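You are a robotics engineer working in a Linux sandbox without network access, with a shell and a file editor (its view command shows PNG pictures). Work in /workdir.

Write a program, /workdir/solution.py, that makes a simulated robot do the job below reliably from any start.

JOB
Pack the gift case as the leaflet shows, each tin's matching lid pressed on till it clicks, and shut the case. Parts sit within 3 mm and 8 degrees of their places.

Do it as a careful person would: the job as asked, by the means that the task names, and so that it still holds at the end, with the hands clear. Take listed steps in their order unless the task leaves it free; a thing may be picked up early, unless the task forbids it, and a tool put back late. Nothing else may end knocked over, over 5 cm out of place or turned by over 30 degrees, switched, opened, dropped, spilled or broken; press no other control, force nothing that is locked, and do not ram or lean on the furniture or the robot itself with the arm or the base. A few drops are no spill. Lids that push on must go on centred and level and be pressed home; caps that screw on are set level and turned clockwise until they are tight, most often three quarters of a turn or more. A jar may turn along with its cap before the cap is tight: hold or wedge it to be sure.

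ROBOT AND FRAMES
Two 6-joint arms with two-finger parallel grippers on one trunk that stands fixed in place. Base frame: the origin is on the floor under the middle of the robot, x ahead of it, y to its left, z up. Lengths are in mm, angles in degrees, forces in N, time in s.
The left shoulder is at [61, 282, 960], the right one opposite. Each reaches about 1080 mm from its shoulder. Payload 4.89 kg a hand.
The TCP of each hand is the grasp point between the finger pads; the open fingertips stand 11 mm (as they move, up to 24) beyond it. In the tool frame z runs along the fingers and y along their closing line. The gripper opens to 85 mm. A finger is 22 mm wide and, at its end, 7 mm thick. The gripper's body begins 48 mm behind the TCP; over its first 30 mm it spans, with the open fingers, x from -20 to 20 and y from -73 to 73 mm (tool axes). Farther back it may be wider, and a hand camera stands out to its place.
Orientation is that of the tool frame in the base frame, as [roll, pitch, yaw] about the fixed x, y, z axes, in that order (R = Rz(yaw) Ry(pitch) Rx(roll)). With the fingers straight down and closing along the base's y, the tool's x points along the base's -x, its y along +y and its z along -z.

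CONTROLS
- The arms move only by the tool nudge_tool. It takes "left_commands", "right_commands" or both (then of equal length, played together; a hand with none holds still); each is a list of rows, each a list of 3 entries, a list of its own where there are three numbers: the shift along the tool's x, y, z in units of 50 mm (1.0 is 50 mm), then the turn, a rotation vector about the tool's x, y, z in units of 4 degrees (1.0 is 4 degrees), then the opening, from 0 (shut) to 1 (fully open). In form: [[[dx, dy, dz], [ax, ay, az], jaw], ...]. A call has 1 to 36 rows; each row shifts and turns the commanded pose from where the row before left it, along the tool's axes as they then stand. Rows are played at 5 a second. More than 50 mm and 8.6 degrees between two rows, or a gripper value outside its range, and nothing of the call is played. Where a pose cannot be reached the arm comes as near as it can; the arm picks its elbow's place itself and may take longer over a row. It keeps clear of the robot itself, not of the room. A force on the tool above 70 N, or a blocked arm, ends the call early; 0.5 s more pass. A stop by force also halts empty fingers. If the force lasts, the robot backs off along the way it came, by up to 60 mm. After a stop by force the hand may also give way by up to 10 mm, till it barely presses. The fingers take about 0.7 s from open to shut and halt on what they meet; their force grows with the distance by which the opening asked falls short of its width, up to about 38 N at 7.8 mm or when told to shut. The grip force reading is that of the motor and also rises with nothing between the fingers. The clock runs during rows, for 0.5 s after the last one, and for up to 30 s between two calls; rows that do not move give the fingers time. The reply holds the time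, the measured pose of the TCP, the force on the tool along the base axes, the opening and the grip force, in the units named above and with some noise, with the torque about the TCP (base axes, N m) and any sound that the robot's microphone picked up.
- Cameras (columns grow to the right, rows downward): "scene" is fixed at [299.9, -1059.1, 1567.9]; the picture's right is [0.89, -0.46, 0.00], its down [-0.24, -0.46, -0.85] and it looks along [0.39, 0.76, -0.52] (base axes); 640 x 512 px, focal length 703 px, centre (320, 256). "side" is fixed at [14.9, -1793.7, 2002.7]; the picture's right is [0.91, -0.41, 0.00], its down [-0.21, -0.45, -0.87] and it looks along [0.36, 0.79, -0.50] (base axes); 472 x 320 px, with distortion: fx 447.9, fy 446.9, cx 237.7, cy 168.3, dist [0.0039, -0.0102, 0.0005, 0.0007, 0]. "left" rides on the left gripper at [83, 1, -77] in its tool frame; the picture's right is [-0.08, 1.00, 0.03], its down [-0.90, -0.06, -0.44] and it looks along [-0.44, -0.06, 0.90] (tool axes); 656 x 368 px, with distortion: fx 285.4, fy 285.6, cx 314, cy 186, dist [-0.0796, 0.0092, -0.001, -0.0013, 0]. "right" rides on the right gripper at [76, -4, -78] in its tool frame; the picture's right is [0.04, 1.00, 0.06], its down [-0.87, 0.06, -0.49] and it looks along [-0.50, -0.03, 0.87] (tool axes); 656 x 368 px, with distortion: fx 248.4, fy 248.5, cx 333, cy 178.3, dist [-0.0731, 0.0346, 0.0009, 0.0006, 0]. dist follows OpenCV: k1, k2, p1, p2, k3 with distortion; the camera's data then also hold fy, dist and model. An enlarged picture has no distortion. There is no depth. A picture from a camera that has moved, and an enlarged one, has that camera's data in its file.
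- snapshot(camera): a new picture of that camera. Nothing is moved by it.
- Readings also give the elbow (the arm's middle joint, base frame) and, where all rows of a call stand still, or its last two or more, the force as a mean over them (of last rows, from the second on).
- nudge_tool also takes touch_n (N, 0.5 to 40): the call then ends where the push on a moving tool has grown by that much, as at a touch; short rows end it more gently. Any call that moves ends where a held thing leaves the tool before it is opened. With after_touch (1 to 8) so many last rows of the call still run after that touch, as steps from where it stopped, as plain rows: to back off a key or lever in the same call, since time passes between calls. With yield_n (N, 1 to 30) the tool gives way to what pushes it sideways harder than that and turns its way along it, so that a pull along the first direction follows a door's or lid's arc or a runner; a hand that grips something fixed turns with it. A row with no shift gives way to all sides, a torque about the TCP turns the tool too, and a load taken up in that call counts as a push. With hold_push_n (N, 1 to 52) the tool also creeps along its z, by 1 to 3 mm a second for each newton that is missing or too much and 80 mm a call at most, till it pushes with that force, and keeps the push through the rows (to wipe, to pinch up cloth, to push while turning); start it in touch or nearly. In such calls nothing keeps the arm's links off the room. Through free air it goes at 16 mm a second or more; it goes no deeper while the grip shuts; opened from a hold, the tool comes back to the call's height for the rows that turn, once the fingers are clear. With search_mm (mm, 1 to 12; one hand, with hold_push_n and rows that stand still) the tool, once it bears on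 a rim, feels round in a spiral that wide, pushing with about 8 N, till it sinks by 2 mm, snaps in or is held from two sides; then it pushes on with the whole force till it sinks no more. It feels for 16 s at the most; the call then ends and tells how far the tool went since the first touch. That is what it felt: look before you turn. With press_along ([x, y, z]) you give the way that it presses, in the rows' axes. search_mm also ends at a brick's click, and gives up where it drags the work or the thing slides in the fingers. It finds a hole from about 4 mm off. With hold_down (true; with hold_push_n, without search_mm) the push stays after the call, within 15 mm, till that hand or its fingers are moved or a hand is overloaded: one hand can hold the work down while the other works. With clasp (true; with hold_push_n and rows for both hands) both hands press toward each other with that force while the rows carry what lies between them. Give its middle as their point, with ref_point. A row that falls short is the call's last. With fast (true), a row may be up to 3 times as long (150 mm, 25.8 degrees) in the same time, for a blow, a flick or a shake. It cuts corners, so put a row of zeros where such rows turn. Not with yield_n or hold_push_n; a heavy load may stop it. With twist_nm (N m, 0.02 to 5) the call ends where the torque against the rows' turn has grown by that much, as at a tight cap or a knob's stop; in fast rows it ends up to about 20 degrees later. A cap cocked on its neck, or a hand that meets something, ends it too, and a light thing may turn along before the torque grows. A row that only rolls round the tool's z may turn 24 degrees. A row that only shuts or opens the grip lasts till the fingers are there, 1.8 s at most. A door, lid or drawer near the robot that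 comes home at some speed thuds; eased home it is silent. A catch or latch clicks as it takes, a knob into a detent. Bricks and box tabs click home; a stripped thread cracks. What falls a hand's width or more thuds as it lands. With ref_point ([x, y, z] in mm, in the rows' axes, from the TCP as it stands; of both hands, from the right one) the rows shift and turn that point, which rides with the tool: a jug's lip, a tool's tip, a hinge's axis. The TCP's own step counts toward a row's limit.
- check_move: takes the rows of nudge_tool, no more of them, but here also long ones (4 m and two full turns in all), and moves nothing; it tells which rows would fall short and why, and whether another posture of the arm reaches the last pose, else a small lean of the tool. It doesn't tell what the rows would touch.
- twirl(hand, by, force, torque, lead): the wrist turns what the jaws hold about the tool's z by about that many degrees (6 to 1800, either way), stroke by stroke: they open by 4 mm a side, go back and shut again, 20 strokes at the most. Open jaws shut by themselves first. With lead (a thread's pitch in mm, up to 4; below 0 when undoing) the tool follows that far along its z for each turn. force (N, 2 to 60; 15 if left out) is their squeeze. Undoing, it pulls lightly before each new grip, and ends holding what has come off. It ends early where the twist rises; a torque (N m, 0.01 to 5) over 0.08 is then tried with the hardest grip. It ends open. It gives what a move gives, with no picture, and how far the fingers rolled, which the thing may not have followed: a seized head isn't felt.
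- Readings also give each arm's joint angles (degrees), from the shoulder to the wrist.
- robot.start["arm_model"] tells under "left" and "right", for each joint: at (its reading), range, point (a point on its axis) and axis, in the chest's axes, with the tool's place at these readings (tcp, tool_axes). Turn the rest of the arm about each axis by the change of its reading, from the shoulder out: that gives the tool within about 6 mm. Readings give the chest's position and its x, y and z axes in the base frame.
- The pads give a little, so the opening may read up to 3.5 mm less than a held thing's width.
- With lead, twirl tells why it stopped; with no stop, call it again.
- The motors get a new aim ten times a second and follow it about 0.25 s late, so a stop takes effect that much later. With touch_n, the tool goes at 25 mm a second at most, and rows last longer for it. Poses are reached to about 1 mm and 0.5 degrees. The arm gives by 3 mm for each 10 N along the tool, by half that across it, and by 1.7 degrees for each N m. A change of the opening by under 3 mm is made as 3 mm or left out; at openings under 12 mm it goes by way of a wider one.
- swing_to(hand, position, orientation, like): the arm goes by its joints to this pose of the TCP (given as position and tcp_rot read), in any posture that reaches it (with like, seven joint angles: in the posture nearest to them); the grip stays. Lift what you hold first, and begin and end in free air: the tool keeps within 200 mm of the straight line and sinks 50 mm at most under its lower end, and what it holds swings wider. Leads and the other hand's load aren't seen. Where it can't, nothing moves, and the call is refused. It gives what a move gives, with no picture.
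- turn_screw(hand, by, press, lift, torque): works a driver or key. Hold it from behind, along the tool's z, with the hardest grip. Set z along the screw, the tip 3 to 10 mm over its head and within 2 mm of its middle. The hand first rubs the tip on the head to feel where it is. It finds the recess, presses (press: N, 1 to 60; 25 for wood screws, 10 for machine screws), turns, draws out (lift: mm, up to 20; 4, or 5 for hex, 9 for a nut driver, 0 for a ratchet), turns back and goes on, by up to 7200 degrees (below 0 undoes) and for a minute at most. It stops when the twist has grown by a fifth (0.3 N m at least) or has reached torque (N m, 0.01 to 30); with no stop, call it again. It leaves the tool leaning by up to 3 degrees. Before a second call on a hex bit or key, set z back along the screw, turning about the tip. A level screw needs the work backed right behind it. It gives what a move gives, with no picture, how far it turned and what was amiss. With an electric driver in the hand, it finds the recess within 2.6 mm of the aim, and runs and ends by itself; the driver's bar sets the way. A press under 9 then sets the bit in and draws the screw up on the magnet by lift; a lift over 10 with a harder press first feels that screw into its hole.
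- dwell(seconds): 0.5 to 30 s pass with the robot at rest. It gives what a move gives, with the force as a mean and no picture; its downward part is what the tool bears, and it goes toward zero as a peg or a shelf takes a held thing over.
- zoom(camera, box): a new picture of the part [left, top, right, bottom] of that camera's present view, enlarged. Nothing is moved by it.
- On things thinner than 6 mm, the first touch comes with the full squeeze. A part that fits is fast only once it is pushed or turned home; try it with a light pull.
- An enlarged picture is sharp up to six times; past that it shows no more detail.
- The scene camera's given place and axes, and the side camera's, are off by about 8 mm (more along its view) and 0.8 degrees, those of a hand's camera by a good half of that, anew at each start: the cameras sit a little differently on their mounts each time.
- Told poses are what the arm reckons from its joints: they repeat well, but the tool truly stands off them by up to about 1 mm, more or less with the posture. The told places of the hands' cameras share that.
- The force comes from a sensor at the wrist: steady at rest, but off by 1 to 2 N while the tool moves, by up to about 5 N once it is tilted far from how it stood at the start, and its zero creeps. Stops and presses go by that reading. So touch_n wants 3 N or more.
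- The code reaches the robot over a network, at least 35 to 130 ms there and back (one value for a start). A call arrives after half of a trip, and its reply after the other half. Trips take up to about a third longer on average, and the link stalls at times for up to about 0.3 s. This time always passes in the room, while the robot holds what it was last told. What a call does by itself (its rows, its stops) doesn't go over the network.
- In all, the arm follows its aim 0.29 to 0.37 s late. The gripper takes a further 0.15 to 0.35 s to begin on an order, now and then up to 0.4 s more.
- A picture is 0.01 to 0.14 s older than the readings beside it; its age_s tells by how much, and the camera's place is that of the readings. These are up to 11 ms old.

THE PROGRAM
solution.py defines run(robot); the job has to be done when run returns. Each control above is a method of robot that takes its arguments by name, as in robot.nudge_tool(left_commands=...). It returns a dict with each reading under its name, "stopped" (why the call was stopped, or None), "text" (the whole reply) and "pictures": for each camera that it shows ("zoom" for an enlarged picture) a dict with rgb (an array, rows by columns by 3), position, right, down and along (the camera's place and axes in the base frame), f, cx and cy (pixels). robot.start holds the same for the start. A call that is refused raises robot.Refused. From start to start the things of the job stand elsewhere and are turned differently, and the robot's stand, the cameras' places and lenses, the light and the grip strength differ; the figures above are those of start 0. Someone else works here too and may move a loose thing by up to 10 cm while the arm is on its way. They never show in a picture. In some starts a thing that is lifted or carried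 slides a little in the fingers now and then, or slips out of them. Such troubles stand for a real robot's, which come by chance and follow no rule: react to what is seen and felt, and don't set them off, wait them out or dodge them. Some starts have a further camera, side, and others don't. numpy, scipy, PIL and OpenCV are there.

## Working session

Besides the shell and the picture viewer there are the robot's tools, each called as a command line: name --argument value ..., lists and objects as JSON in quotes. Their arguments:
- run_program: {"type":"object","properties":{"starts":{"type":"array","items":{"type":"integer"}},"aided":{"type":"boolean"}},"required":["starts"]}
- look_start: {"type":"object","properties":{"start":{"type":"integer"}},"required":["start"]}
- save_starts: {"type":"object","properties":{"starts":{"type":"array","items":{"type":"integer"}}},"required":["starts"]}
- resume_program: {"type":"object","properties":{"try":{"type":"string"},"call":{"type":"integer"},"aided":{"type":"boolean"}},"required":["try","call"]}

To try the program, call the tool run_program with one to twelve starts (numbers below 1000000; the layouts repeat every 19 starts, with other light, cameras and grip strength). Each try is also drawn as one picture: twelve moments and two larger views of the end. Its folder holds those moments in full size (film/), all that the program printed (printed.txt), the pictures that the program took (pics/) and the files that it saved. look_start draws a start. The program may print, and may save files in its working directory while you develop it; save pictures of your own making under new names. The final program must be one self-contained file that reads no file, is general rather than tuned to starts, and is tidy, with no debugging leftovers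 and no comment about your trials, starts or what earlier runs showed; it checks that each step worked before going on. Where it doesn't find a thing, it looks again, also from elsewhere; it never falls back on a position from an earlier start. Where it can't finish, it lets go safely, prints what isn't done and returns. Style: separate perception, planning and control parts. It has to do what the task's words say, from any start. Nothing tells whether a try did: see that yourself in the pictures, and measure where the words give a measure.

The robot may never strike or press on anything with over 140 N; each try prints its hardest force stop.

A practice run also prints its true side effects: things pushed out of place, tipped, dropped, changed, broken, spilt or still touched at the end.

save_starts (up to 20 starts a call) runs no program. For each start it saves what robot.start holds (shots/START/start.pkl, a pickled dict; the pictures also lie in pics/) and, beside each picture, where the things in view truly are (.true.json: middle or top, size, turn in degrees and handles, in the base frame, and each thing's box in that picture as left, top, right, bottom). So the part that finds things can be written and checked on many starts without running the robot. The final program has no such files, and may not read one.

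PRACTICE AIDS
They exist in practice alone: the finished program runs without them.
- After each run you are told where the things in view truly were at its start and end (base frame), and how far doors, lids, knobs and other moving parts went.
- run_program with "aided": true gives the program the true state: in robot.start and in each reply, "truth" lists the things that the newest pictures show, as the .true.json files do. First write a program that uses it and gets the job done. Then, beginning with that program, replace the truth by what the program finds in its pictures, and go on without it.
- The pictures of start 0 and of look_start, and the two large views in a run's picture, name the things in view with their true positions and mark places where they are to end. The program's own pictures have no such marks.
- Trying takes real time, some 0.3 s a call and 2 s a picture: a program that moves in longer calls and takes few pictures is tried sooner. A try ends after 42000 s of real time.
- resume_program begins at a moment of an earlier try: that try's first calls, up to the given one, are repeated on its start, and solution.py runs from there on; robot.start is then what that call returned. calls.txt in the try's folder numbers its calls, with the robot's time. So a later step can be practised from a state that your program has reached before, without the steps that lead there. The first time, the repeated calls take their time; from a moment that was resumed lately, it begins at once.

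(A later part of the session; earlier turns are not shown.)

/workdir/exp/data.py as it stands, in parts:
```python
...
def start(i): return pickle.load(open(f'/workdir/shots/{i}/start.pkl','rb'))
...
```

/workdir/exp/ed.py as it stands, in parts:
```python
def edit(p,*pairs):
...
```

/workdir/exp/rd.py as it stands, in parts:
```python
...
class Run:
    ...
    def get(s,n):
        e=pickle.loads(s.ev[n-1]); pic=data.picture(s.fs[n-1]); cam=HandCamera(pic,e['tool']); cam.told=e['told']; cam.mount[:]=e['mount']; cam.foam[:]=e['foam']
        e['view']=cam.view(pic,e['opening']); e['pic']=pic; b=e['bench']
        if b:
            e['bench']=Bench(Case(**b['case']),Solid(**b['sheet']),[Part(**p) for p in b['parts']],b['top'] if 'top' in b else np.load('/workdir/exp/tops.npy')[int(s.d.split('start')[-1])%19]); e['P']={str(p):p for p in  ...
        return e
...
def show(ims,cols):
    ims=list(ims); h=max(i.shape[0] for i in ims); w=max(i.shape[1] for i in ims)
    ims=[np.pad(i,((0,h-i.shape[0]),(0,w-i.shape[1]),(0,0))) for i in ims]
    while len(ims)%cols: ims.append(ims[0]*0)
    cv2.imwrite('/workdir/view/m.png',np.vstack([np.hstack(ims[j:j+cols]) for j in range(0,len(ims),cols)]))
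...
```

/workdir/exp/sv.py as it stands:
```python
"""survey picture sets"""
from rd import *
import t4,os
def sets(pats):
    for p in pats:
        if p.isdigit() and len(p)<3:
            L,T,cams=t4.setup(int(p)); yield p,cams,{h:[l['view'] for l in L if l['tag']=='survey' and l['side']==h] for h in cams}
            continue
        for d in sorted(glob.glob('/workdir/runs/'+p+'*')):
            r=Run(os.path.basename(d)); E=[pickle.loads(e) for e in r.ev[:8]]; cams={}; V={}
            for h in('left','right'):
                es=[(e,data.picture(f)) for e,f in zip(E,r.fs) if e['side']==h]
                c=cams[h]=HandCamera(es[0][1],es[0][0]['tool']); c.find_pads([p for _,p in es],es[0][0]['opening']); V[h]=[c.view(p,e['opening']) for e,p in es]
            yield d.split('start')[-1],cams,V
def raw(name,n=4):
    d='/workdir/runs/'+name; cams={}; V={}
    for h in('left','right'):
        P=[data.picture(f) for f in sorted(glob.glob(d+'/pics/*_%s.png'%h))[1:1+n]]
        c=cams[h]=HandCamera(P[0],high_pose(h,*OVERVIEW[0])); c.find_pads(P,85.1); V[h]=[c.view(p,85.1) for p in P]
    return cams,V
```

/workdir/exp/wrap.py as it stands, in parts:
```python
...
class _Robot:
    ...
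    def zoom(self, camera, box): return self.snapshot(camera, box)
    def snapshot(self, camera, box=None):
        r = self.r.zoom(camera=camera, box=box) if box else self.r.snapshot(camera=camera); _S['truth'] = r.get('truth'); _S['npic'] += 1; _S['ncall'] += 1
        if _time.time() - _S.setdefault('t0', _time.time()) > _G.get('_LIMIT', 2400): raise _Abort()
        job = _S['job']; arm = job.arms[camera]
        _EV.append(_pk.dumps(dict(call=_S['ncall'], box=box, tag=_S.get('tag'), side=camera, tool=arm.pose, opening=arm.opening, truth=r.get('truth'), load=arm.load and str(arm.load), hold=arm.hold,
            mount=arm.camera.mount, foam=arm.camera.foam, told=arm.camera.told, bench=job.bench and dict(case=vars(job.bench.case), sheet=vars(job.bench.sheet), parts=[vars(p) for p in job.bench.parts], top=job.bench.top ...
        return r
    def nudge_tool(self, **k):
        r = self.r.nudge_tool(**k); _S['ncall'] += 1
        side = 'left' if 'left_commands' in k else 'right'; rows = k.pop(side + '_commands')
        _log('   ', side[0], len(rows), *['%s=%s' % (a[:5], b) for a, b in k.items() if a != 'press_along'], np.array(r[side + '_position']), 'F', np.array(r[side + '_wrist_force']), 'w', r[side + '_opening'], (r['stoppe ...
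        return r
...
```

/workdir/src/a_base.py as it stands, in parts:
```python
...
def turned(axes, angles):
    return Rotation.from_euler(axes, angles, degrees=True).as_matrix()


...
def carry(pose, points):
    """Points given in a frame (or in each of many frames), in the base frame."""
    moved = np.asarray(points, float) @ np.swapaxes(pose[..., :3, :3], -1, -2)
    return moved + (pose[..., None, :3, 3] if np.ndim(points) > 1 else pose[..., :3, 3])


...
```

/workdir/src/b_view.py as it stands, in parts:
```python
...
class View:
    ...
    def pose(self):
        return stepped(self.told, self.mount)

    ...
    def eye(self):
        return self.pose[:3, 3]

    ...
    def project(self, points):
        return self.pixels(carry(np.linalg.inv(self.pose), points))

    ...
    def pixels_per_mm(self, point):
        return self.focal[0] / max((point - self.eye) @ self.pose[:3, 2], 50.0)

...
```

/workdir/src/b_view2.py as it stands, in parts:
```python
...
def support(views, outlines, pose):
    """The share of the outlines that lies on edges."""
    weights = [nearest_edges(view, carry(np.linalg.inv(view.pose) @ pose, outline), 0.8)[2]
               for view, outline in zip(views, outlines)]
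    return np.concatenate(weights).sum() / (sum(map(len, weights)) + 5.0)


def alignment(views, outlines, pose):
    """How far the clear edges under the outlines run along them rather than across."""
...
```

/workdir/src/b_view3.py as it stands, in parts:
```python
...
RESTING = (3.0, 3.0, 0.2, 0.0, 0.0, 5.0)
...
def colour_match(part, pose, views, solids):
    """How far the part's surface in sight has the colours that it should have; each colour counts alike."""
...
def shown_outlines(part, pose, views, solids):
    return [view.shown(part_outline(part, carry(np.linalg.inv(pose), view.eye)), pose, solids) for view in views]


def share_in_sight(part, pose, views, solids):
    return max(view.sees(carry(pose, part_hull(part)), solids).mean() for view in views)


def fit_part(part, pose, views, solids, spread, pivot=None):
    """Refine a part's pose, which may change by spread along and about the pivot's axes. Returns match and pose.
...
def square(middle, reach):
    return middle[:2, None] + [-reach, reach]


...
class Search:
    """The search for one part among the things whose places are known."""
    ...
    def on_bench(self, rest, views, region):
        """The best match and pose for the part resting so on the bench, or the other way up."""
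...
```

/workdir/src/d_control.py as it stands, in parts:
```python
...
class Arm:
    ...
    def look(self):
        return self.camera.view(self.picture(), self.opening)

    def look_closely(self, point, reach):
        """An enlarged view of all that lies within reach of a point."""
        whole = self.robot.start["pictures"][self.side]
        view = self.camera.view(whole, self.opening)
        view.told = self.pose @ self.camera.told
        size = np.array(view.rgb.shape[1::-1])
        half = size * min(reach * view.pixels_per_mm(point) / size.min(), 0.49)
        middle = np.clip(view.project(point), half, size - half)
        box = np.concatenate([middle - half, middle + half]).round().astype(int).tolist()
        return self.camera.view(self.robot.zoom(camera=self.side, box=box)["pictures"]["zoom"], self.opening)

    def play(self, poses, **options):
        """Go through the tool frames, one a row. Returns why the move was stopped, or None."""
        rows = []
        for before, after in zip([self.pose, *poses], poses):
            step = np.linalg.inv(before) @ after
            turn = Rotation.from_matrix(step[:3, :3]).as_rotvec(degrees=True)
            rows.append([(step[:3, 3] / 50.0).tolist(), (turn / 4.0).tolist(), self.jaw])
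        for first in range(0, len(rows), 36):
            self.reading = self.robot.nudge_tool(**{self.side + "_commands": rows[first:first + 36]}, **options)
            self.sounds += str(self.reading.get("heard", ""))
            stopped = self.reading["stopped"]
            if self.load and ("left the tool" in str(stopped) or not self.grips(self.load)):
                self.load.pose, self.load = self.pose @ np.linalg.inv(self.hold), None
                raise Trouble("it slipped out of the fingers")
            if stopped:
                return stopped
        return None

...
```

```bash
cd /workdir/exp && export OMP_NUM_THREADS=1 OPENBLAS_NUM_THREADS=1; cat dev.py | head -40; cat > t33.py <<'E'
from rd import *
r=Run('020_start41'); ims=[]
es=[r.get(n) for n in (51,52,53,54)]
b=es[0]['bench']; p=es[0]['P']['wooden scoop']; p.pose=None
s=Search(p,b); m,pose=s.on_bench(np.eye(3),[e['view'] for e in es[:2]],square(np.array([940,-102.]),40))
print(m,pose[:3,3])
for e in es:
    v=e['view']; m,q=fit_part(p,pose,[v],s.solids,RESTING); o=shown_outlines(p,q,[v],s.solids)
    print(m,q[:3,3],support([v],o,q),alignment([v],o,q),colour_match(p,q,[v],s.solids),share_in_sight(p,q,[v],s.solids),v.grain)
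    im=cv2.cvtColor(v.rgb.astype(np.uint8),cv2.COLOR_RGB2BGR)
    for x in v.project(carry(q,o[0].mean(1))): cv2.circle(im,tuple(np.round(x).astype(int)),1,(255,0,255),-1)
    ims.append(im)
show(ims,2)
E
python t33.py
```

```text
import sys,glob,time
sys.path[:0]=['/workdir/exp','/workdir']
import data,mont
for _f in sorted(glob.glob('/workdir/src/*.py')): exec(compile(open(_f).read(),_f,'exec'))
np.set_printoptions(precision=2,suppress=True,linewidth=200)
def true_case(T):
    c=T['case']; return Case(frame([*c['centre'][:2],c['foot_top_z'][1]],turned('z',c['yaw'])),(c['size'][0]+c['size'][1])/408)
def draw(view,outlines,k=2,box=None,col=(0,0,255)):
    im=cv2.resize(np.clip(view.rgb,0,255).astype(np.uint8)[...,::-1],None,fx=k,fy=k,interpolation=cv2.INTER_CUBIC)
    for o in outlines:
        if len(o)==0: continue
        for p in (view.project(o.mean(1) if o.ndim==3 else o)+0.5)*k-0.5:
            if np.abs(p).max()<1e4: cv2.circle(im,tuple(int(x) for x in np.round(p*16)),16,col,-1,cv2.LINE_AA,4)
    return im
def crop(view,outlines,centre,half,size=260):
    uv=view.project(np.asarray(centre,float)); w=view.pixels_per_mm(np.asarray(centre,float))*half; k=size/2/w
    M=np.array([[1/k,0,uv[0]-w],[0,1/k,uv[1]-w]])
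    im=cv2.warpAffine(np.clip(view.rgb,0,255).astype(np.uint8)[...,::-1].copy(),M,(size,size),flags=cv2.INTER_CUBIC|cv2.WARP_INVERSE_MAP)
    for o,col in zip(outlines,[(255,0,255),(255,255,0),(0,0,255)]*9):
        if len(o)==0: continue
        for p in (view.project(o.mean(1) if o.ndim==3 else o)-uv+w)*k:
            if np.abs(p).max()<1e4: cv2.circle(im,tuple(int(x) for x in np.round(p*16)),18,col,-1,cv2.LINE_AA,4)
    return im
0.5550394076948659 [ 940.48 -101.9   743.81]
0.5225320287828789 [ 940.16 -101.89  743.82] 0.6346611196822912 0.4302134046601656 0.8703519634976604 1.0 3.9138563
0.5754329074394801 [ 940.62 -101.86  743.83] 0.72250473047196 0.4582987723110885 0.8666285276812709 1.0 3.8102543
0.6094000816219309 [ 938.64 -101.87  743.82] 0.6915387912346351 0.5370175385502169 0.08957977240678008 1.0 3.175271
0.6327505756652131 [ 938.73 -101.98  743.71] 0.7107934302200188 0.5632765779513846 0.22431643326192288 1.0 3.4417577
```

View /workdir/view/m.png

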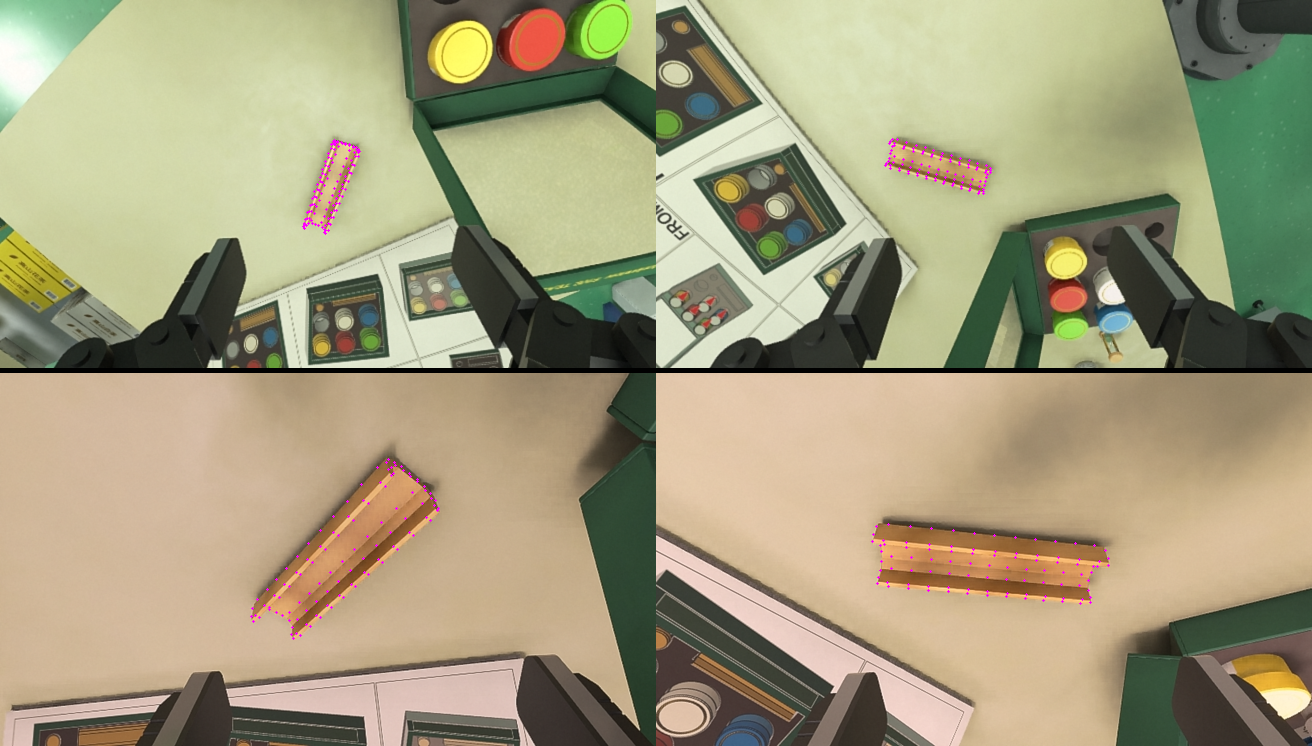

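```bash
cd /workdir/exp && export OMP_NUM_THREADS=1 OPENBLAS_NUM_THREADS=1; python - <<'E'
from ed import edit
edit('src/d_control.py',(('    def look_closely','    def play'),'''    def look_closely(self, point, reach):
        """An enlarged view of all that lies within reach of a point. Its colour cast is judged by the whole view."""
        whole = self.look()
        size = np.array(whole.rgb.shape[1::-1])
        half = size * min(reach * whole.pixels_per_mm(point) / size.min(), 0.49)
        middle = np.clip(whole.project(point), half, size - half)
        left, top, right, bottom = box = np.concatenate([middle - half, middle + half]).round().astype(int).tolist()
        view = self.camera.view(self.robot.zoom(camera=self.side, box=box)["pictures"]["zoom"], self.opening)
        view.foam = whole.foam * view.rgb.mean((0, 1)) / whole.rgb[top:bottom, left:right].mean((0, 1))
        return view

'''))
E
sed -n '/def look_closely/,/def play/p' ../src/d_control.py; cat t32.py; cat ed.py
```

```text
    def look_closely(self, point, reach):
        """An enlarged view of all that lies within reach of a point. Its colour cast is judged by the whole view."""
        whole = self.look()
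        size = np.array(whole.rgb.shape[1::-1])
        half = size * min(reach * whole.pixels_per_mm(point) / size.min(), 0.49)
        middle = np.clip(whole.project(point), half, size - half)
        left, top, right, bottom = box = np.concatenate([middle - half, middle + half]).round().astype(int).tolist()
        view = self.camera.view(self.robot.zoom(camera=self.side, box=box)["pictures"]["zoom"], self.opening)
        view.foam = whole.foam * view.rgb.mean((0, 1)) / whole.rgb[top:bottom, left:right].mean((0, 1))
        return view

    def play(self, poses, **options):
"""hues of the parts in the survey views of logged runs"""
from sv import *
def survey_views(name):
    r=Run(name); e=r.get(9); E=[pickle.loads(x) for x in r.ev]
    (k,cams,V),=sets([name]); A=sum(V.values(),[]); case=replace(e['bench'].case); calibrate(case,list(cams.values()),A)
    for h in cams: cams[h].find_foam(case,V[h])
    return e,cams,V,A
if __name__=='__main__':
  for d in sorted(glob.glob('/workdir/runs/0[12][90]_*/ev.pkl')):
    name=d.split('/')[-2]
    if name[-2:] in('33','36'): continue
    e,cams,V,A=survey_views(name); out=[]
    if name[-2:]=='37': e['P']['wooden scoop'].pose=frame([750,-459,738.5],turned('z',-126))
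    for n in('wooden scoop','yellow lid','green lid','white lid'):
        p=e['P'][n]
        if p.pose is None: continue
        pts=carry(p.pose,part_surface(p)[1][0]); v=min([v for v in V['right'] if v.sees(pts).all()] or V['right'],key=lambda v:np.linalg.norm(v.eye-pts[0]))
        rgb=np.median(sample(v.rgb,v.project(pts)),0); t=np.log((rgb+1)/v.foam)+FOAM_TINT; c=t[::2]-t[1]; out.append('%s%s h%.0f s%.2f %d'%(n[0],n[-1],heading_of(c),np.linalg.norm(c),rgb.max()))
    p=e['P']['wooden scoop']; near=sorted([v for v in A if v.sees(p.pose[None,:3,3])[0]],key=lambda v:np.linalg.norm(v.eye-p.pose[:3,3]))[:4]; S=e['bench'].screens(p)
    print(name[-2:],*out,'edge %.2f col %.2f'%(fit_part(p,p.pose,near,S,RESTING)[0],colour_match(p,p.pose,near,S)),sep=' | ')
def edit(p,*pairs):
    p='/workdir/'+p; s=open(p).read()
    for a,b in pairs:
        if isinstance(a,tuple):
            i=s.index(a[0]); j=s.index(a[1],i) if a[1] else len(s); s=s[:i]+b+s[j:]
        else:
            assert a in s,(p,a); s=s.replace(a,b)
    open(p,'w').write(s)
```

```bash
cd /workdir/exp && for s in 34 39 42; do ./lg 020_start$s 'TAKE steel infuser' 42 all; echo; done
```

```text
296/66 TAKE steel infuser left [708.4 267.8 756.7] [-0.2 10. 0. ] way [ 0. 0. 68.] to [851.1 -74.7 791.2] cost 39
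297/66 l 26 [705.5 268.1 852. ] F [-0.2 -0.4 0. ] w 31.60 
298/66 l 2 [705.5 268. 852. ] F [-0.4 -0.2 0.3] w 64.80 
299/67 seen is_there steel infuser 0.56 [-0.6 0.3 0. ] [0. 0. 0.1]
300/67 l 2 [706.5 267.7 852. ] F [-0.4 -0.3 -0.1] w 64.80 
301/67 l 15 touch=6.0 [707.4 267.5 786. ] F [-0.3 -1.1 0.5] w 64.80 
302/68 seen is_there steel infuser 0.63 [-0.1 -0.3 0. ] [ 0. 0. -0.]
303/68 l 2 [707.4 267.6 786.2] F [-0.2 -0.7 0.6] w 48.40 
304/68 l 36 [653. 21.3 875.9] F [-0.9 -0.6 0.3] w 48.40 
305/68 l 19 [853. -74.9 849.6] F [-0.9 -0.2 -0.1] w 48.40 
306/69 hold steel infuser 0.66 [ 0.2 -0. 0.2] [ 0.1 0.7 -0. ]
306/69 case 0.59 [ 0.5 -0.1 -0. ] -0.24
307/69 l 8 touch=6.0 [851.8 -75.5 818.8] F [-0.6 -0.7 0.2] w 48.40 
308/69 l 15 touch=6.0 [851.8 -75.3 810.4] F [-0.6 -0.8 0.4] w 48.40 stop 6 (left hand): the force on th 
309/69 l 3 [851.4 -75.1 826.4] F [-0.4 -0.9 0.1] w 48.40 
310/69 l 5 [852.8 -75.7 831.3] F [-0.6 -0.5 0.5] w 48.40 
311/70 hold steel infuser 0.61 [-1.3 -0.4 1. ] [ 0.1 0.3 -0. ]
311/70 case 0.63 [ 0.3 -0.4 -0.1] -0.17
311/70 case 0.62 [ 0.3 -0.6 0. ] -0.11
312/70 l 4 touch=6.0 [850.9 -75.1 818.9] F [-0.7 -0.9 0.1] w 48.40 
313/70 l 2 [851.3 -74.1 818.9] F [-0.6 -0.7 0.4] w 48.40 
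314/70 l 2 [851.2 -74. 819.6] F [-0.4 -0.4 0.4] w 48.40 
315/70 l 2 [851.8 -75.5 819.6] F [-0.5 -0.3 0.5] w 48.40 
316/70 l 15 touch=6.0 [851.9 -75.1 792.4] F [-4.1 0.6 3.1] w 48.40 
317/70 l 5 [851.6 -74.3 820. ] F [-0.3 -0.7 -0.4] w 48.40 
318/70 l 2 [851.7 -74.9 826.7] F [-0.9 -0.9 0.1] w 48.40 
318/70 TROUBLE it does not go into its place
318/70 WITHDRAW
319/70 l 36 [524.8 78. 801.7] F [-0.9 -0.7 0.1] w 48.40 
320/70 l 27 [727.1 240.3 797.6] F [-0.2 -0.3 0.1] w 48.40 
321/70 l 7 touch=6.0 [728.6 239.9 786.1] F [-0.2 -0.5 0.8] w 48.40 stop 7 (left hand): the force on th 
322/70 l 2 [728.5 239.9 786.1] F [-0.7 -0.4 0.4] w 53.90 
323/70 l 5 [728.2 239.9 823.3] F [-0.3 -0.7 0.1] w 53.90 
323/70 FIND steel infuser
324/70 l 5 [728. 239.9 867.6] F [-0.1 -0.3 -0.2] w 53.90 
325/70 l 14 [724.1 269.5 974.9] F [ 0.2 0.4 -0.1] w 53.90 
326/70 l 2 [724.2 269.6 974.8] F [0.1 0. 0. ] w 85.20 
328/71 l 19 [701.1 232.6 974.5] F [-0.6 -0.3 0.4] w 85.20 
329/72 on_bench steel infuser 0.55 [729.3 240. 756.7] [0. 0. 1.]
329/72 on_bench steel infuser 0.21 [730.9 244. 757.8] [-1. -0.2 -0. ]
329/72 on_things steel infuser 0.00 False False
329/72 on_things steel infuser 0.00 False False

262/63 TAKE steel infuser left [761.1 426.6 757.5] [ 9.8 -0. 0. ] way [ 0. 0. 62.5] to [799.6 104.2 790.3] cost 32
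263/63 l 14 [762.3 426.7 845.6] F [-0.1 -0.4 0.2] w 29.10 
264/63 l 2 [762.3 426.7 845.5] F [-0.1 -0.5 0.8] w 59.90 
265/64 seen is_there steel infuser 0.57 [-0.3 0.2 -0. ] [0. 0. 0.]
266/64 l 2 [761.3 426.8 846.7] F [-0.3 0. 0.5] w 59.90 
267/64 l 14 touch=6.0 [761.6 426.6 784.2] F [-0.5 -0.3 0.3] w 59.90 
268/65 seen is_there steel infuser 0.63 [-0. -0.3 0. ] [ 0. 0. -0.]
269/65 l 2 [761.7 426.6 784.2] F [-0.4 -0.2 0.4] w 43.70 
270/65 l 34 [800. 104.1 847.4] F [0.2 0. 0.2] w 43.70 
271/66 hold steel infuser 0.65 [-0. -0.1 -0.6] [ 0. -0.1 -0. ]
271/66 case 0.62 [ 0.2 0.1 -0.1] -0.09
272/66 l 8 touch=6.0 [800.4 104. 814.2] F [ 0.3 -0.1 0.5] w 43.70 
273/66 l 2 [800.4 104. 814.3] F [-0.3 -0.5 0.6] w 43.70 
274/66 l 2 [801. 103. 813.1] F [-0.2 0. 0.4] w 43.70 
275/66 l 2 [800.7 104.1 813.3] F [-0.2 -0.2 0.5] w 43.70 
276/66 l 14 touch=6.0 [800.2 103.8 806.4] F [-0.6 0.1 0.6] w 43.70 stop 6 (left hand): the force on th 
277/66 l 3 [800.3 104.1 821.8] F [-0.2 -0.1 -0.1] w 43.70 
278/66 l 5 [801.2 104. 821.9] F [-0.5 0. 0.4] w 43.70 
279/67 hold steel infuser 0.69 [-0.1 0.1 0. ] [-0. -0.2 0. ]
279/67 case 0.67 [0.2 0.4 0.1] -0.06
279/67 case 0.67 [0.2 0.4 0.1] -0.06
280/67 l 3 touch=6.0 [800.8 104.5 813.6] F [-0.4 0.2 0.3] w 43.70 
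281/67 l 14 touch=6.0 [800.5 103.9 806.3] F [-0.8 -0.7 2.1] w 43.70 stop 6 (left hand): the force on th 
282/67 l 3 [800.3 104. 821. ] F [ 0. -0.1 0.2] w 43.70 
282/67 TROUBLE it does not go into its place
282/67 WITHDRAW
283/67 l 21 [703.5 -40.6 799.3] F [0.1 0. 0. ] w 43.70 
284/67 l 9 touch=6.0 [703. -40.5 783.8] F [-0.1 -0.3 0.9] w 43.70 stop 9 (left hand): the force on th 
285/67 l 2 [703. -40.6 783.8] F [-0.2 -0.2 0.3] w 49.60 
286/67 l 5 [703.2 -40.5 819.8] F [-0.1 -0.4 0.3] w 49.60 
286/67 FIND steel infuser
287/67 l 5 [703.2 -40.6 860.8] F [ 0.1 -0.4 0. ] w 49.60 
288/67 l 24 [ 430.5 570.4 1080. ] F [-0.2 -0.9 0.3] w 49.60 
289/67 r 21 [692. -42.3 980.4] F [-0.1 -1.1 0.1] w 55.20 
290/67 r 2 [692. -42.4 980.4] F [ 0. -1.2 0.2] w 85.10 
292/68 r 18 [703.8 -49.7 981.9] F [ 0.7 -0.4 0.1] w 85.10 
293/69 on_bench steel infuser 0.49 [701.4 -39.3 757.9] [0. 0. 1.]
293/69 on_bench steel infuser 0.25 [698.5 -40.9 758.9] [0.4 0.9 0. ]
293/69 on_things steel infuser 0.37 [786. 77.1 777.9] [0. 0. 1.]
293/69 on_things steel infuser 0.35 [804.6 106.9 770.3] [-0.8 -0.5 0.3]
294/69 r 19 [667.7 -34.8 876.5] F [1. 0.5 0.4] w 85.10 
296/70 r 18 [696.9 -74.2 876.4] F [-0.6 0.1 -0.9] w 85.10 

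246/56 TAKE steel infuser left [722.2 353.4 762.4] [9.9 5. 0. ] way [ 0. 0. 64.6] to [870.1 -6.6 796.4] cost 35
247/56 l 22 [720.3 353.4 852.7] F [0.1 0.6 1.1] w 30.00 
248/56 l 2 [720.3 353.3 852.8] F [-0.1 0.6 0.5] w 61.20 
249/57 seen is_there steel infuser 0.58 [-0.7 -0.4 0. ] [ 0. 0. -0.]
250/57 l 2 [721.2 353.4 855.2] F [-0.3 0. 1. ] w 61.20 
251/57 l 15 touch=6.0 [721. 353.4 790.5] F [-0.6 0.6 1.2] w 61.20 
252/58 seen is_there steel infuser 0.63 [-0.1 -0.4 0. ] [ 0. 0. -0.]
253/58 l 2 [721. 353.5 790.6] F [-0.7 0.8 3.7] w 44.70 
254/58 l 36 [869.4 -7.1 831. ] F [-0.2 0.9 0.6] w 44.70 
255/58 l 1 [869.5 -6.9 830.9] F [-0.5 1. 0.8] w 44.70 
256/59 hold steel infuser 0.69 [ 0.2 -0.3 0.4] [ 0. 0.6 -0. ]
256/59 case 0.58 [ 0. -0. -0.] 0.13
257/59 l 3 touch=6.0 [870.6 -6.8 821.9] F [0.1 0.2 0.6] w 44.70 
258/59 l 2 [870.6 -6.8 821.8] F [0.3 0.1 0.4] w 44.70 
259/59 l 2 [870.6 -6.8 821.8] F [0.1 0.8 0.7] w 44.70 
260/59 l 2 [870.6 -6.8 821.8] F [0. 0.2 0.9] w 44.70 
261/59 l 14 touch=6.0 [870.1 -6.4 813.7] F [-1.3 0.6 1. ] w 44.70 stop 6 (left hand): the force on th 
262/59 l 3 [870.1 -6.6 830.1] F [-0.1 0.4 0.3] w 44.70 
263/59 l 5 [870.9 -6. 831.6] F [-0.6 0.2 0.7] w 44.70 
264/60 hold steel infuser 0.63 [-0.4 -0.1 -0.8] [ 0. -0.3 -0. ]
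264/60 case 0.58 [ 0.1 -0.3 0. ] 0.07
264/60 case 0.57 [ 0.1 -0.3 -0. ] 0.06
265/60 l 4 touch=6.0 [869.8 -6.4 821.7] F [0.4 0.3 0.7] w 44.70 
266/60 l 2 [869.9 -6.5 821.2] F [-0.1 0.6 0.9] w 44.70 
267/60 l 15 touch=6.0 [869.9 -6.4 812.7] F [-1.5 1.3 1.2] w 44.70 stop 7 (left hand): the force on th 
268/60 l 3 [870. -7.1 829.2] F [-0.4 0.6 0.8] w 44.70 
268/60 TROUBLE it does not go into its place
268/60 WITHDRAW
269/60 l 22 [725.1 137.3 802.2] F [-0.1 0.7 0.4] w 44.70 
270/60 l 7 touch=6.0 [725.9 136.9 790.2] F [-0.7 0.1 1.7] w 44.70 stop 7 (left hand): the force on th 
271/60 l 2 [725.9 137. 790.3] F [-0.6 0.1 1.5] w 51.60 
272/60 l 5 [725.9 137.3 827.1] F [0. 0.1 0.8] w 51.60 
272/60 FIND steel infuser
273/60 l 5 [726. 137.1 868.5] F [-0.3 0.2 0.8] w 51.60 
274/60 l 13 [730. 134.4 987.4] F [0. 0.3 0.8] w 51.60 
275/60 l 2 [730.1 134.4 987.4] F [0.3 0.1 0.7] w 85.20 
277/61 l 19 [728.5 139.8 987.7] F [ 0.6 -0.2 0.8] w 85.20 
278/62 on_bench steel infuser 0.45 [726.7 137.1 763. ] [0. 0. 1.]
278/62 on_bench steel infuser 0.24 [724.1 137.6 764. ] [1. 0.3 0. ]
278/62 on_things steel infuser 0.31 [849.6 19.8 785.2] [0. 0. 1.]
278/62 on_things steel infuser 0.34 [874.6 -9.5 780.2] [-0.8 0.5 0.2]
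279/62 l 19 [717.8 161.8 885.2] F [ 0.4 -0.6 0.7] w 85.20 
```

```bash
cd /workdir && grep -n '^31[56]/70' runs/020_start34/log.txt; sed -n '314,318p' runs/020_start34/calls.txt | cut -c1-300; exp/lg 020_start34 '^232.51' 22 all; cat build.sh
cat > exp/e5.py <<'E'

def run(robot):
    np.set_printoptions(precision=1, suppress=True)
    side = min(('left','right'), key=lambda s: robot.start[s+'_position'][2])
    r = robot.start; print(side, r[side+'_position'], r[side+'_opening'])
    R = turned('xyz', r[side+'_tcp_rot']); jaw = (r[side+'_opening']+1.0-8.5)/85
    r = robot.nudge_tool(**{side+'_commands': [[[0,0,0],[0,0,0],jaw]]*2}, hold_push_n=8.0, search_mm=3.0, press_along=(-R[2]).tolist())
    print(r[side+'_position'], r[side+'_tcp_rot'], r[side+'_wrist_force'], r[side+'_opening'], r['clock']-robot.start['clock'], r['stopped'])
    print(r['text'][:600]); print([k for k in r if k not in robot.start])
    robot.snapshot(camera=side)
E
./build.sh exp/e5.py
```

```text
371:315/70     l 2 [851.8 -75.5 819.6] F [-0.5 -0.3  0.5] w 48.40  
372:316/70     l 15 touch=6.0 [851.9 -75.1 792.4] F [-4.1  0.6  3.1] w 48.40  
314 694.1 s nudge_tool
315 695.2 s nudge_tool
316 698.8 s nudge_tool
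317 700.5 s nudge_tool
318 701.5 s nudge_tool
232/51 hold wooden scoop 0.55 [0. 0.1 0.3] [ 0. -0.3 0. ]
232/51 case 0.64 [0.1 0.8 0.1] 0.03
233/51 r 4 touch=6.0 [ 748.9 -132.6 800.2] F [ 0.6 -0.2 -0.1] w 33.50 
234/51 r 2 [ 748.8 -132.5 800.1] F [ 0.7 -0.1 0.1] w 33.50 
235/51 r 2 [ 749.7 -133.1 799.9] F [ 0.4 -0.1 0.4] w 33.50 
236/51 r 2 [ 749.4 -132.7 799.9] F [0.6 0.1 0.2] w 33.50 
237/51 r 10 touch=6.0 [ 749.7 -132.3 795.7] F [ 0.8 -0.2 0.2] w 33.50 stop 5 (right hand): the force on t 
238/51 r 3 [ 749.5 -132.6 808.5] F [ 0.3 0.1 -0.1] w 33.50 
239/51 r 5 [ 749. -132.4 813.4] F [1. 0. 0.] w 33.50 
240/52 hold wooden scoop 0.58 [-0.1 0. -0.5] [ 0. -2.7 0. ]
240/52 case 0.63 [-0. 0.1 0.1] 0.07
240/52 case 0.58 [-0. -1.1 0.1] -0.97
241/52 r 4 touch=6.0 [ 750.5 -132.5 798.7] F [0.2 0.1 0.2] w 33.50 
242/52 r 2 [ 750.8 -132.8 799.6] F [ 0.5 -0.1 0.2] w 33.50 
243/52 r 10 touch=6.0 [ 750.8 -132.5 796.2] F [0.7 0.2 0.3] w 33.50 stop 4 (right hand): the force on t 
244/52 r 3 [ 750.8 -132.8 807.5] F [ 0.2 0. -0.2] w 33.50 
244/52 TROUBLE it does not go into its place
244/52 WITHDRAW
245/52 r 18 [ 687. -298.7 780.7] F [0.4 0.2 0.5] w 33.50 
246/52 r 8 touch=6.0 [ 686.8 -298.4 767.1] F [0.2 0.5 1.3] w 33.50 stop 8 (right hand): the force on t 
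247/52 r 2 [ 686.8 -298.4 767.1] F [-0.1 0.4 0.6] w 39.70 
248/52 r 5 [ 687.2 -298.4 821.9] F [0.5 0.4 0.4] w 39.70 
#!/bin/bash
# build.sh -> clean solution; build.sh exp/wrap.py ... -> with dev additions
export LC_ALL=C; cd /workdir && cat src/*.py "$@" > solution.py && python -c "import solution" && wc -l solution.py
2117 solution.py
```

resume_program --try "020_start39" --call 276

```text
start 39: the program ran to its end; ended at 621 s after 2 calls; force stops 0; side effects: gift infuser is still touched; picture: runs/021_start39/film.png
truly, at the start (base frame, mm): gift case middle [787.0, 166.0, 750.0], turned -74.0 degrees; gift tin middle [874.0, 493.0, 758.0], turned -68.0 degrees; gift tin middle [573.0, 454.0, 758.0], turned 132.0 degrees; gift tin middle [656.0, 354.0, 758.0], turned -78.0 degrees; gift tin middle [588.0, 371.0, 758.0], turned -143.0 degrees; gift tin middle [651.0, 538.0, 758.0], turned -58.0 degrees; tea infuser middle [760.0, 427.0, 757.0], turned 101.0 degrees; sand timer middle [875.0, 555.0, 760.0], turned -102.0 degrees; bamboo scoop middle [853.0, -19.0, 745.0], turned 115.0 degrees; gift tin lid middle [668.0, 59.0, 742.0], turned 9.0 degrees; gift tin lid middle [863.0, -248.0, 742.0], turned -7.0 degrees; gift tin lid middle [614.0, 251.0, 742.0], turned -37.0 degrees; gift tin lid middle [678.0, -140.0, 742.0], turned -159.0 degrees; gift tin lid middle [810.0, -160.0, 742.0], turned 60.0 degrees; gift case lid middle [928.0, 207.0, 841.0], turned to 110.0 degrees (shut 0.0, open 110.0)
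truly, at the end (base frame, mm): gift case middle [789.0, 166.0, 750.0], turned -73.0 degrees; gift tin middle [823.0, 241.0, 764.0], turned -121.0 degrees; gift tin middle [843.0, 182.0, 764.0], turned 89.0 degrees; gift tin middle [860.0, 122.0, 764.0], turned -97.0 degrees; gift tin middle [764.0, 223.0, 764.0], turned -176.0 degrees; gift tin middle [783.0, 164.0, 764.0], turned -91.0 degrees; tea infuser middle [799.0, 103.0, 763.0], turned 68.0 degrees; sand timer middle [750.0, 83.0, 766.0], turned -135.0 degrees; bamboo scoop middle [721.0, 175.0, 763.0], turned -73.0 degrees; gift tin lid middle [823.0, 241.0, 783.0], turned 6.0 degrees; gift tin lid middle [843.0, 182.0, 783.0], turned 59.0 degrees; gift tin lid middle [860.0, 122.0, 783.0], turned -59.0 degrees; gift tin lid middle [764.0, 223.0, 783.0], turned 117.0 degrees; gift tin lid middle [783.0, 164.0, 783.0], turned 106.0 degrees; gift case lid middle [930.0, 208.0, 841.0], turned to 110.0 degrees (shut 0.0, open 110.0); leaflet middle [1112.0, -59.0, 878.0], turned -77.0 degrees
truly, parts that move: gift case lid turns from 0 (shut) to 110 (open) degrees: 110 at the start, 110 to 110 on the way, 110 at the end
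left [800.1, 103.8, 806.6] 43.7
[800.5, 102.5, 789.4] [-179.9, 0.0, 157.0] [0.3, 0.2, 1.7] 43.7 5.100000000000023 stopped in row 2 (left hand): it sank and bears again, or is held from two sides; the commanded pose is now the measured one
clock: 621.1
left_position: [800.5, 102.5, 789.4]
left_tcp_rot: [-179.9, 0.0, 157.0]
left_wrist_force: [0.3, 0.2, 1.7]
left_mean force: [-1.36, -0.27, 6.25]
left_ft_torque: [0.01, 0.04, 0.01]
left_opening: 43.7
left_grip_force: 38.1
left_joint angles: [13.6, 54.2, 0.0, 62.6, 116.8, 89.9, -9.4]
left_elbow: [393.9, 331.8, 1208.2]
right_position: [429.7, -569.5, 1080.2]
right_tcp_rot: [-179.9, 0.2, 179.8]
right_wrist_force: [0.5, -0.4, 0.0]
right_mean force: [0.45, -0.43, 0.11]
right_ft_torque: [0.07, 0.07, -0.03]
right_opening: 55.2
right_grip_force: 0.0
right_joint angles: [-41.7, -15.6, 0.0, 1
['left_mean force', 'right_mean force', 'the left tool went since the first touch', 'stopped in row 2 (left hand)']
```

```bash
cd /workdir && sed -i "s/    print(r\['text'\].*/    print(r['the '+side+' tool went since the first touch'])/" exp/e5.py && sed -i '/robot.snapshot/d' exp/e5.py && ./build.sh exp/e5.py; cd exp; python ins.py 019 018 017 016 | grep -v big
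```

```text
2116 solution.py
tin 101 median [0.1 0.  0.2 0.2] abs90 [1.9 0.3 2.5 1.1] depth 20.4 drift,F,settles [0.5 0.6 1.6] ['-1.2@19:29/11', '-0.4@19:74/29', '7.7@19:101/39', '6.9@19:108/40', '-1.4@19:139/49', '-0.2@19:167/59', '-1.9@19:192/69', '-1.0@25:31/11', '-0.4@25:56/21', '0.2@25:82/31', '-0.4@25:109/41', '-0.9@25:133/51', '0.2@25:158/61', '-0.5@21:175/63']
lid 110 median [ 0.   0.   0.  -0.3] abs90 [1.6 0.2 3.4 6.1] depth 7.7 drift,F,settles [0.6 0.5 1.9] ['0.8@19:232/86', '1.1@19:259/96', '-2.9@19:279/102', '-1.2@19:300/108', '0.2@25:183/71', '-0.1@25:212/81', '-0.8@25:239/91', '0.3@25:263/101', '-4.2@25:292/111', '-7.8@25:302/112', '-0.4@25:328/117', '-2.5@21:412/134', '0.1@23:456/164', '1.4@27:106/31', '1.7@30:154/39']
scoop 16 median [ 0.1  0.   0.2 -0.6] abs90 [0.7 0.2 1.4 0.9] depth 8.9 drift,F,settles [0.7 0.5 2.2] ['-0.9@2:213/51', '0.0@19:345/120', '1.0@25:351/123']
timer 13 median [-0.5  0.1  0.6 -0.4] abs90 [1.2 0.3 1.2 1.2] depth 22.0 drift,F,settles [0.4 0.6 1.3] ['-0.1@19:368/126']
infuser 31 median [-1.2  0.   1.2 -0.3] abs90 [3.8 0.2 3.3 1.8] depth 21.2 drift,F,settles [0.5 0.6 1.8] ['7.0@12:294/72', '1.7@19:387/132', '-0.3@25:381/132', '3.2@21:618/190', '2.5@21:630/193', '6.5@21:665/202', '2.6@24:447/126', '3.2@24:454/127', '3.7@24:507/140', '3.5@24:531/146', '4.0@24:536/147', '6.8@31:301/71', '7.7@31:309/72']
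```

resume_program --try "020_start34" --call 237

```text
start 34: the program ran to its end; ended at 502 s after 1 calls; force stops 0; side effects: gift scoop is still touched; picture: runs/022_start34/film.png
truly, at the start (base frame, mm): gift case middle [781.0, -65.0, 748.0], turned -2.0 degrees; gift tin middle [980.0, 52.0, 757.0], turned -9.0 degrees; gift tin middle [817.0, -212.0, 757.0], turned 99.0 degrees; gift tin middle [955.0, 185.0, 757.0], turned -5.0 degrees; gift tin middle [805.0, 205.0, 757.0], turned 176.0 degrees; gift tin middle [917.0, 296.0, 757.0], turned -16.0 degrees; tea infuser middle [708.0, 268.0, 756.0], turned 91.0 degrees; sand timer middle [708.0, 193.0, 759.0], turned 96.0 degrees; bamboo scoop middle [832.0, -404.0, 743.0], turned 30.0 degrees; gift tin lid middle [695.0, -235.0, 739.0], turned 97.0 degrees; gift tin lid middle [890.0, -277.0, 739.0], turned -175.0 degrees; gift tin lid middle [636.0, -372.0, 739.0], turned 86.0 degrees; gift tin lid middle [621.0, -243.0, 739.0], turned -103.0 degrees; gift tin lid middle [716.0, -456.0, 739.0], turned 63.0 degrees; gift case lid middle [788.0, 98.0, 849.0], turned to 110.0 degrees (shut 0.0, open 110.0)
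truly, at the end (base frame, mm): gift case middle [782.0, -64.0, 748.0], turned -2.0 degrees; gift tin middle [715.0, -2.0, 764.0], turned -3.0 degrees; gift tin middle [785.0, -3.0, 764.0], turned 136.0 degrees; gift tin middle [855.0, -6.0, 764.0], turned 72.0 degrees; gift tin middle [713.0, -71.0, 764.0], turned -167.0 degrees; gift tin middle [782.0, -73.0, 764.0], turned -38.0 degrees; tea infuser middle [708.0, 268.0, 756.0], turned 91.0 degrees; sand timer middle [708.0, 193.0, 759.0], turned 96.0 degrees; bamboo scoop middle [747.0, -132.0, 763.0], turned -2.0 degrees; gift tin lid middle [715.0, -2.0, 784.0], turned 145.0 degrees; gift tin lid middle [785.0, -3.0, 784.0], turned -127.0 degrees; gift tin lid middle [855.0, -6.0, 784.0], turned 143.0 degrees; gift tin lid middle [713.0, -71.0, 784.0], turned -105.0 degrees; gift tin lid middle [782.0, -73.0, 784.0], turned 111.0 degrees; gift case lid middle [789.0, 98.0, 849.0], turned to 110.0 degrees (shut 0.0, open 110.0); leaflet middle [1053.0, -425.0, 876.0], turned -90.0 degrees
truly, parts that move: gift case lid turns from 0 (shut) to 110 (open) degrees: 110 at the start, 110 to 110 on the way, 110 at the end
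right [749.9, -132.4, 795.5] 33.5
[748.1, -131.8, 786.4] [180.0, -2.5, 177.6] [0.4, 0.1, 1.4] 33.5 4.900000000000034 stopped in row 2 (right hand): it sank and bears again, or is held from two sides; the commanded pose is now the measured one
[-1.6, 0.4, -5.5]
```

```bash
cd /workdir/exp; ./lg 019_start27 '^106.31' 8 all; ./lg 019_start30 '^154.39' 8 all
```

```text
106/31 hold white lid 0.71 [-1. 0. 1.4] [ 0. -0.3 0. ]
106/31 case 0.74 [-0. 0.3 0.1] -0.03
106/31 case 0.74 [-0. 0.3 0.1] -0.03
107/31 l 3 touch=6.0 [852.2 176.5 817.1] F [ 0. -0.2 0.4] w 46.80 
108/31 l 2 [851.2 176.8 817.3] F [ 0.5 -0.6 0.6] w 46.80 
109/31 l 2 [852. 175.5 816.1] F [-0.1 0. 0.3] w 46.80 
110/31 l 2 [851. 175.7 816.9] F [ 0.1 -0.2 0. ] w 46.80 
111/31 l 10 touch=6.0 [851.8 175.7 812.5] F [ 0.5 -0.2 0.2] w 46.80 stop 5 (left hand): the force on th 
154/39 hold yellow lid 0.73 [-0.9 0.2 0.9] [-0. -0.3 0. ]
154/39 case 0.53 [0.1 0.6 0.1] -0.04
154/39 case 0.57 [ 0.3 3.5 -0.1] 0.07
155/39 r 4 touch=6.0 [835.1 -68.8 824.8] F [ 0.2 -0.5 0.3] w 50.80 
156/39 r 2 [835.1 -68.8 824.9] F [ 0. -0.2 -0.1] w 50.80 
157/39 r 2 [834. -68.7 824.7] F [0.1 0. 0.1] w 50.80 
158/39 r 2 [834.3 -69.5 824.9] F [ 0.2 -0.3 0.1] w 50.80 
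159/39 r 10 touch=6.0 [834.7 -69.4 820.2] F [ 0.4 -0.6 -0.1] w 50.80 stop 5 (right hand): the force on t 
```

resume_program --try "019_start30" --call 159

```text
start 30: the program ran to its end; ended at 343 s after 1 calls; force stops 0; side effects: gift lid jasmine is still touched; picture: runs/023_start30/film.png
truly, at the start (base frame, mm): gift case middle [786.0, 6.0, 759.0], turned -98.0 degrees; gift tin middle [679.0, 395.0, 768.0], turned 44.0 degrees; gift tin middle [853.0, 287.0, 768.0], turned -27.0 degrees; gift tin middle [872.0, 150.0, 768.0], turned 174.0 degrees; gift tin middle [775.0, 228.0, 768.0], turned 63.0 degrees; gift tin middle [905.0, 253.0, 768.0], turned -78.0 degrees; tea infuser middle [669.0, 183.0, 767.0], turned 137.0 degrees; sand timer middle [627.0, 62.0, 770.0], turned 61.0 degrees; bamboo scoop middle [878.0, -265.0, 754.0], turned 80.0 degrees; gift tin lid middle [615.0, -317.0, 751.0], turned 91.0 degrees; gift tin lid middle [700.0, -281.0, 751.0], turned 141.0 degrees; gift tin lid middle [612.0, -115.0, 751.0], turned -58.0 degrees; gift tin lid middle [634.0, -235.0, 751.0], turned 11.0 degrees; gift tin lid middle [747.0, -146.0, 751.0], turned 2.0 degrees; leaflet middle [1083.0, -249.0, 870.0], turned -114.0 degrees; gift case lid middle [942.0, -16.0, 857.0], turned to 110.0 degrees (shut 0.0, open 110.0)
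truly, at the end (base frame, mm): gift case middle [787.0, 4.0, 759.0], turned -98.0 degrees; gift tin middle [855.0, 62.0, 774.0], turned -14.0 degrees; gift tin middle [845.0, -5.0, 774.0], turned -75.0 degrees; gift tin middle [836.0, -71.0, 774.0], turned 174.0 degrees; gift tin middle [788.0, 72.0, 774.0], turned 15.0 degrees; gift tin middle [778.0, 6.0, 774.0], turned -97.0 degrees; tea infuser middle [669.0, 183.0, 767.0], turned 137.0 degrees; sand timer middle [627.0, 62.0, 770.0], turned 61.0 degrees; bamboo scoop middle [878.0, -265.0, 754.0], turned 80.0 degrees; gift tin lid middle [615.0, -317.0, 751.0], turned 91.0 degrees; gift tin lid middle [700.0, -281.0, 751.0], turned 141.0 degrees; gift tin lid middle [836.0, -72.0, 795.0], turned -46.0 degrees; gift tin lid middle [788.0, 72.0, 794.0], turned -7.0 degrees; gift tin lid middle [778.0, 6.0, 794.0], turned -12.0 degrees; gift case lid middle [942.0, -18.0, 857.0], turned to 110.0 degrees (shut 0.0, open 110.0); leaflet middle [1083.0, -249.0, 870.0], turned -114.0 degrees
truly, parts that move: gift case lid turns from 0 (shut) to 110 (open) degrees: 110 at the start, 110 to 110 on the way, 110 at the end
right [834.7, -69.4, 820.3] 50.8
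[836.5, -71.5, 811.9] [179.9, 0.0, -147.7] [-0.2, 4.2, 8.1] 50.8 17.700000000000045 None
[1.0, -2.6, -0.3]
```

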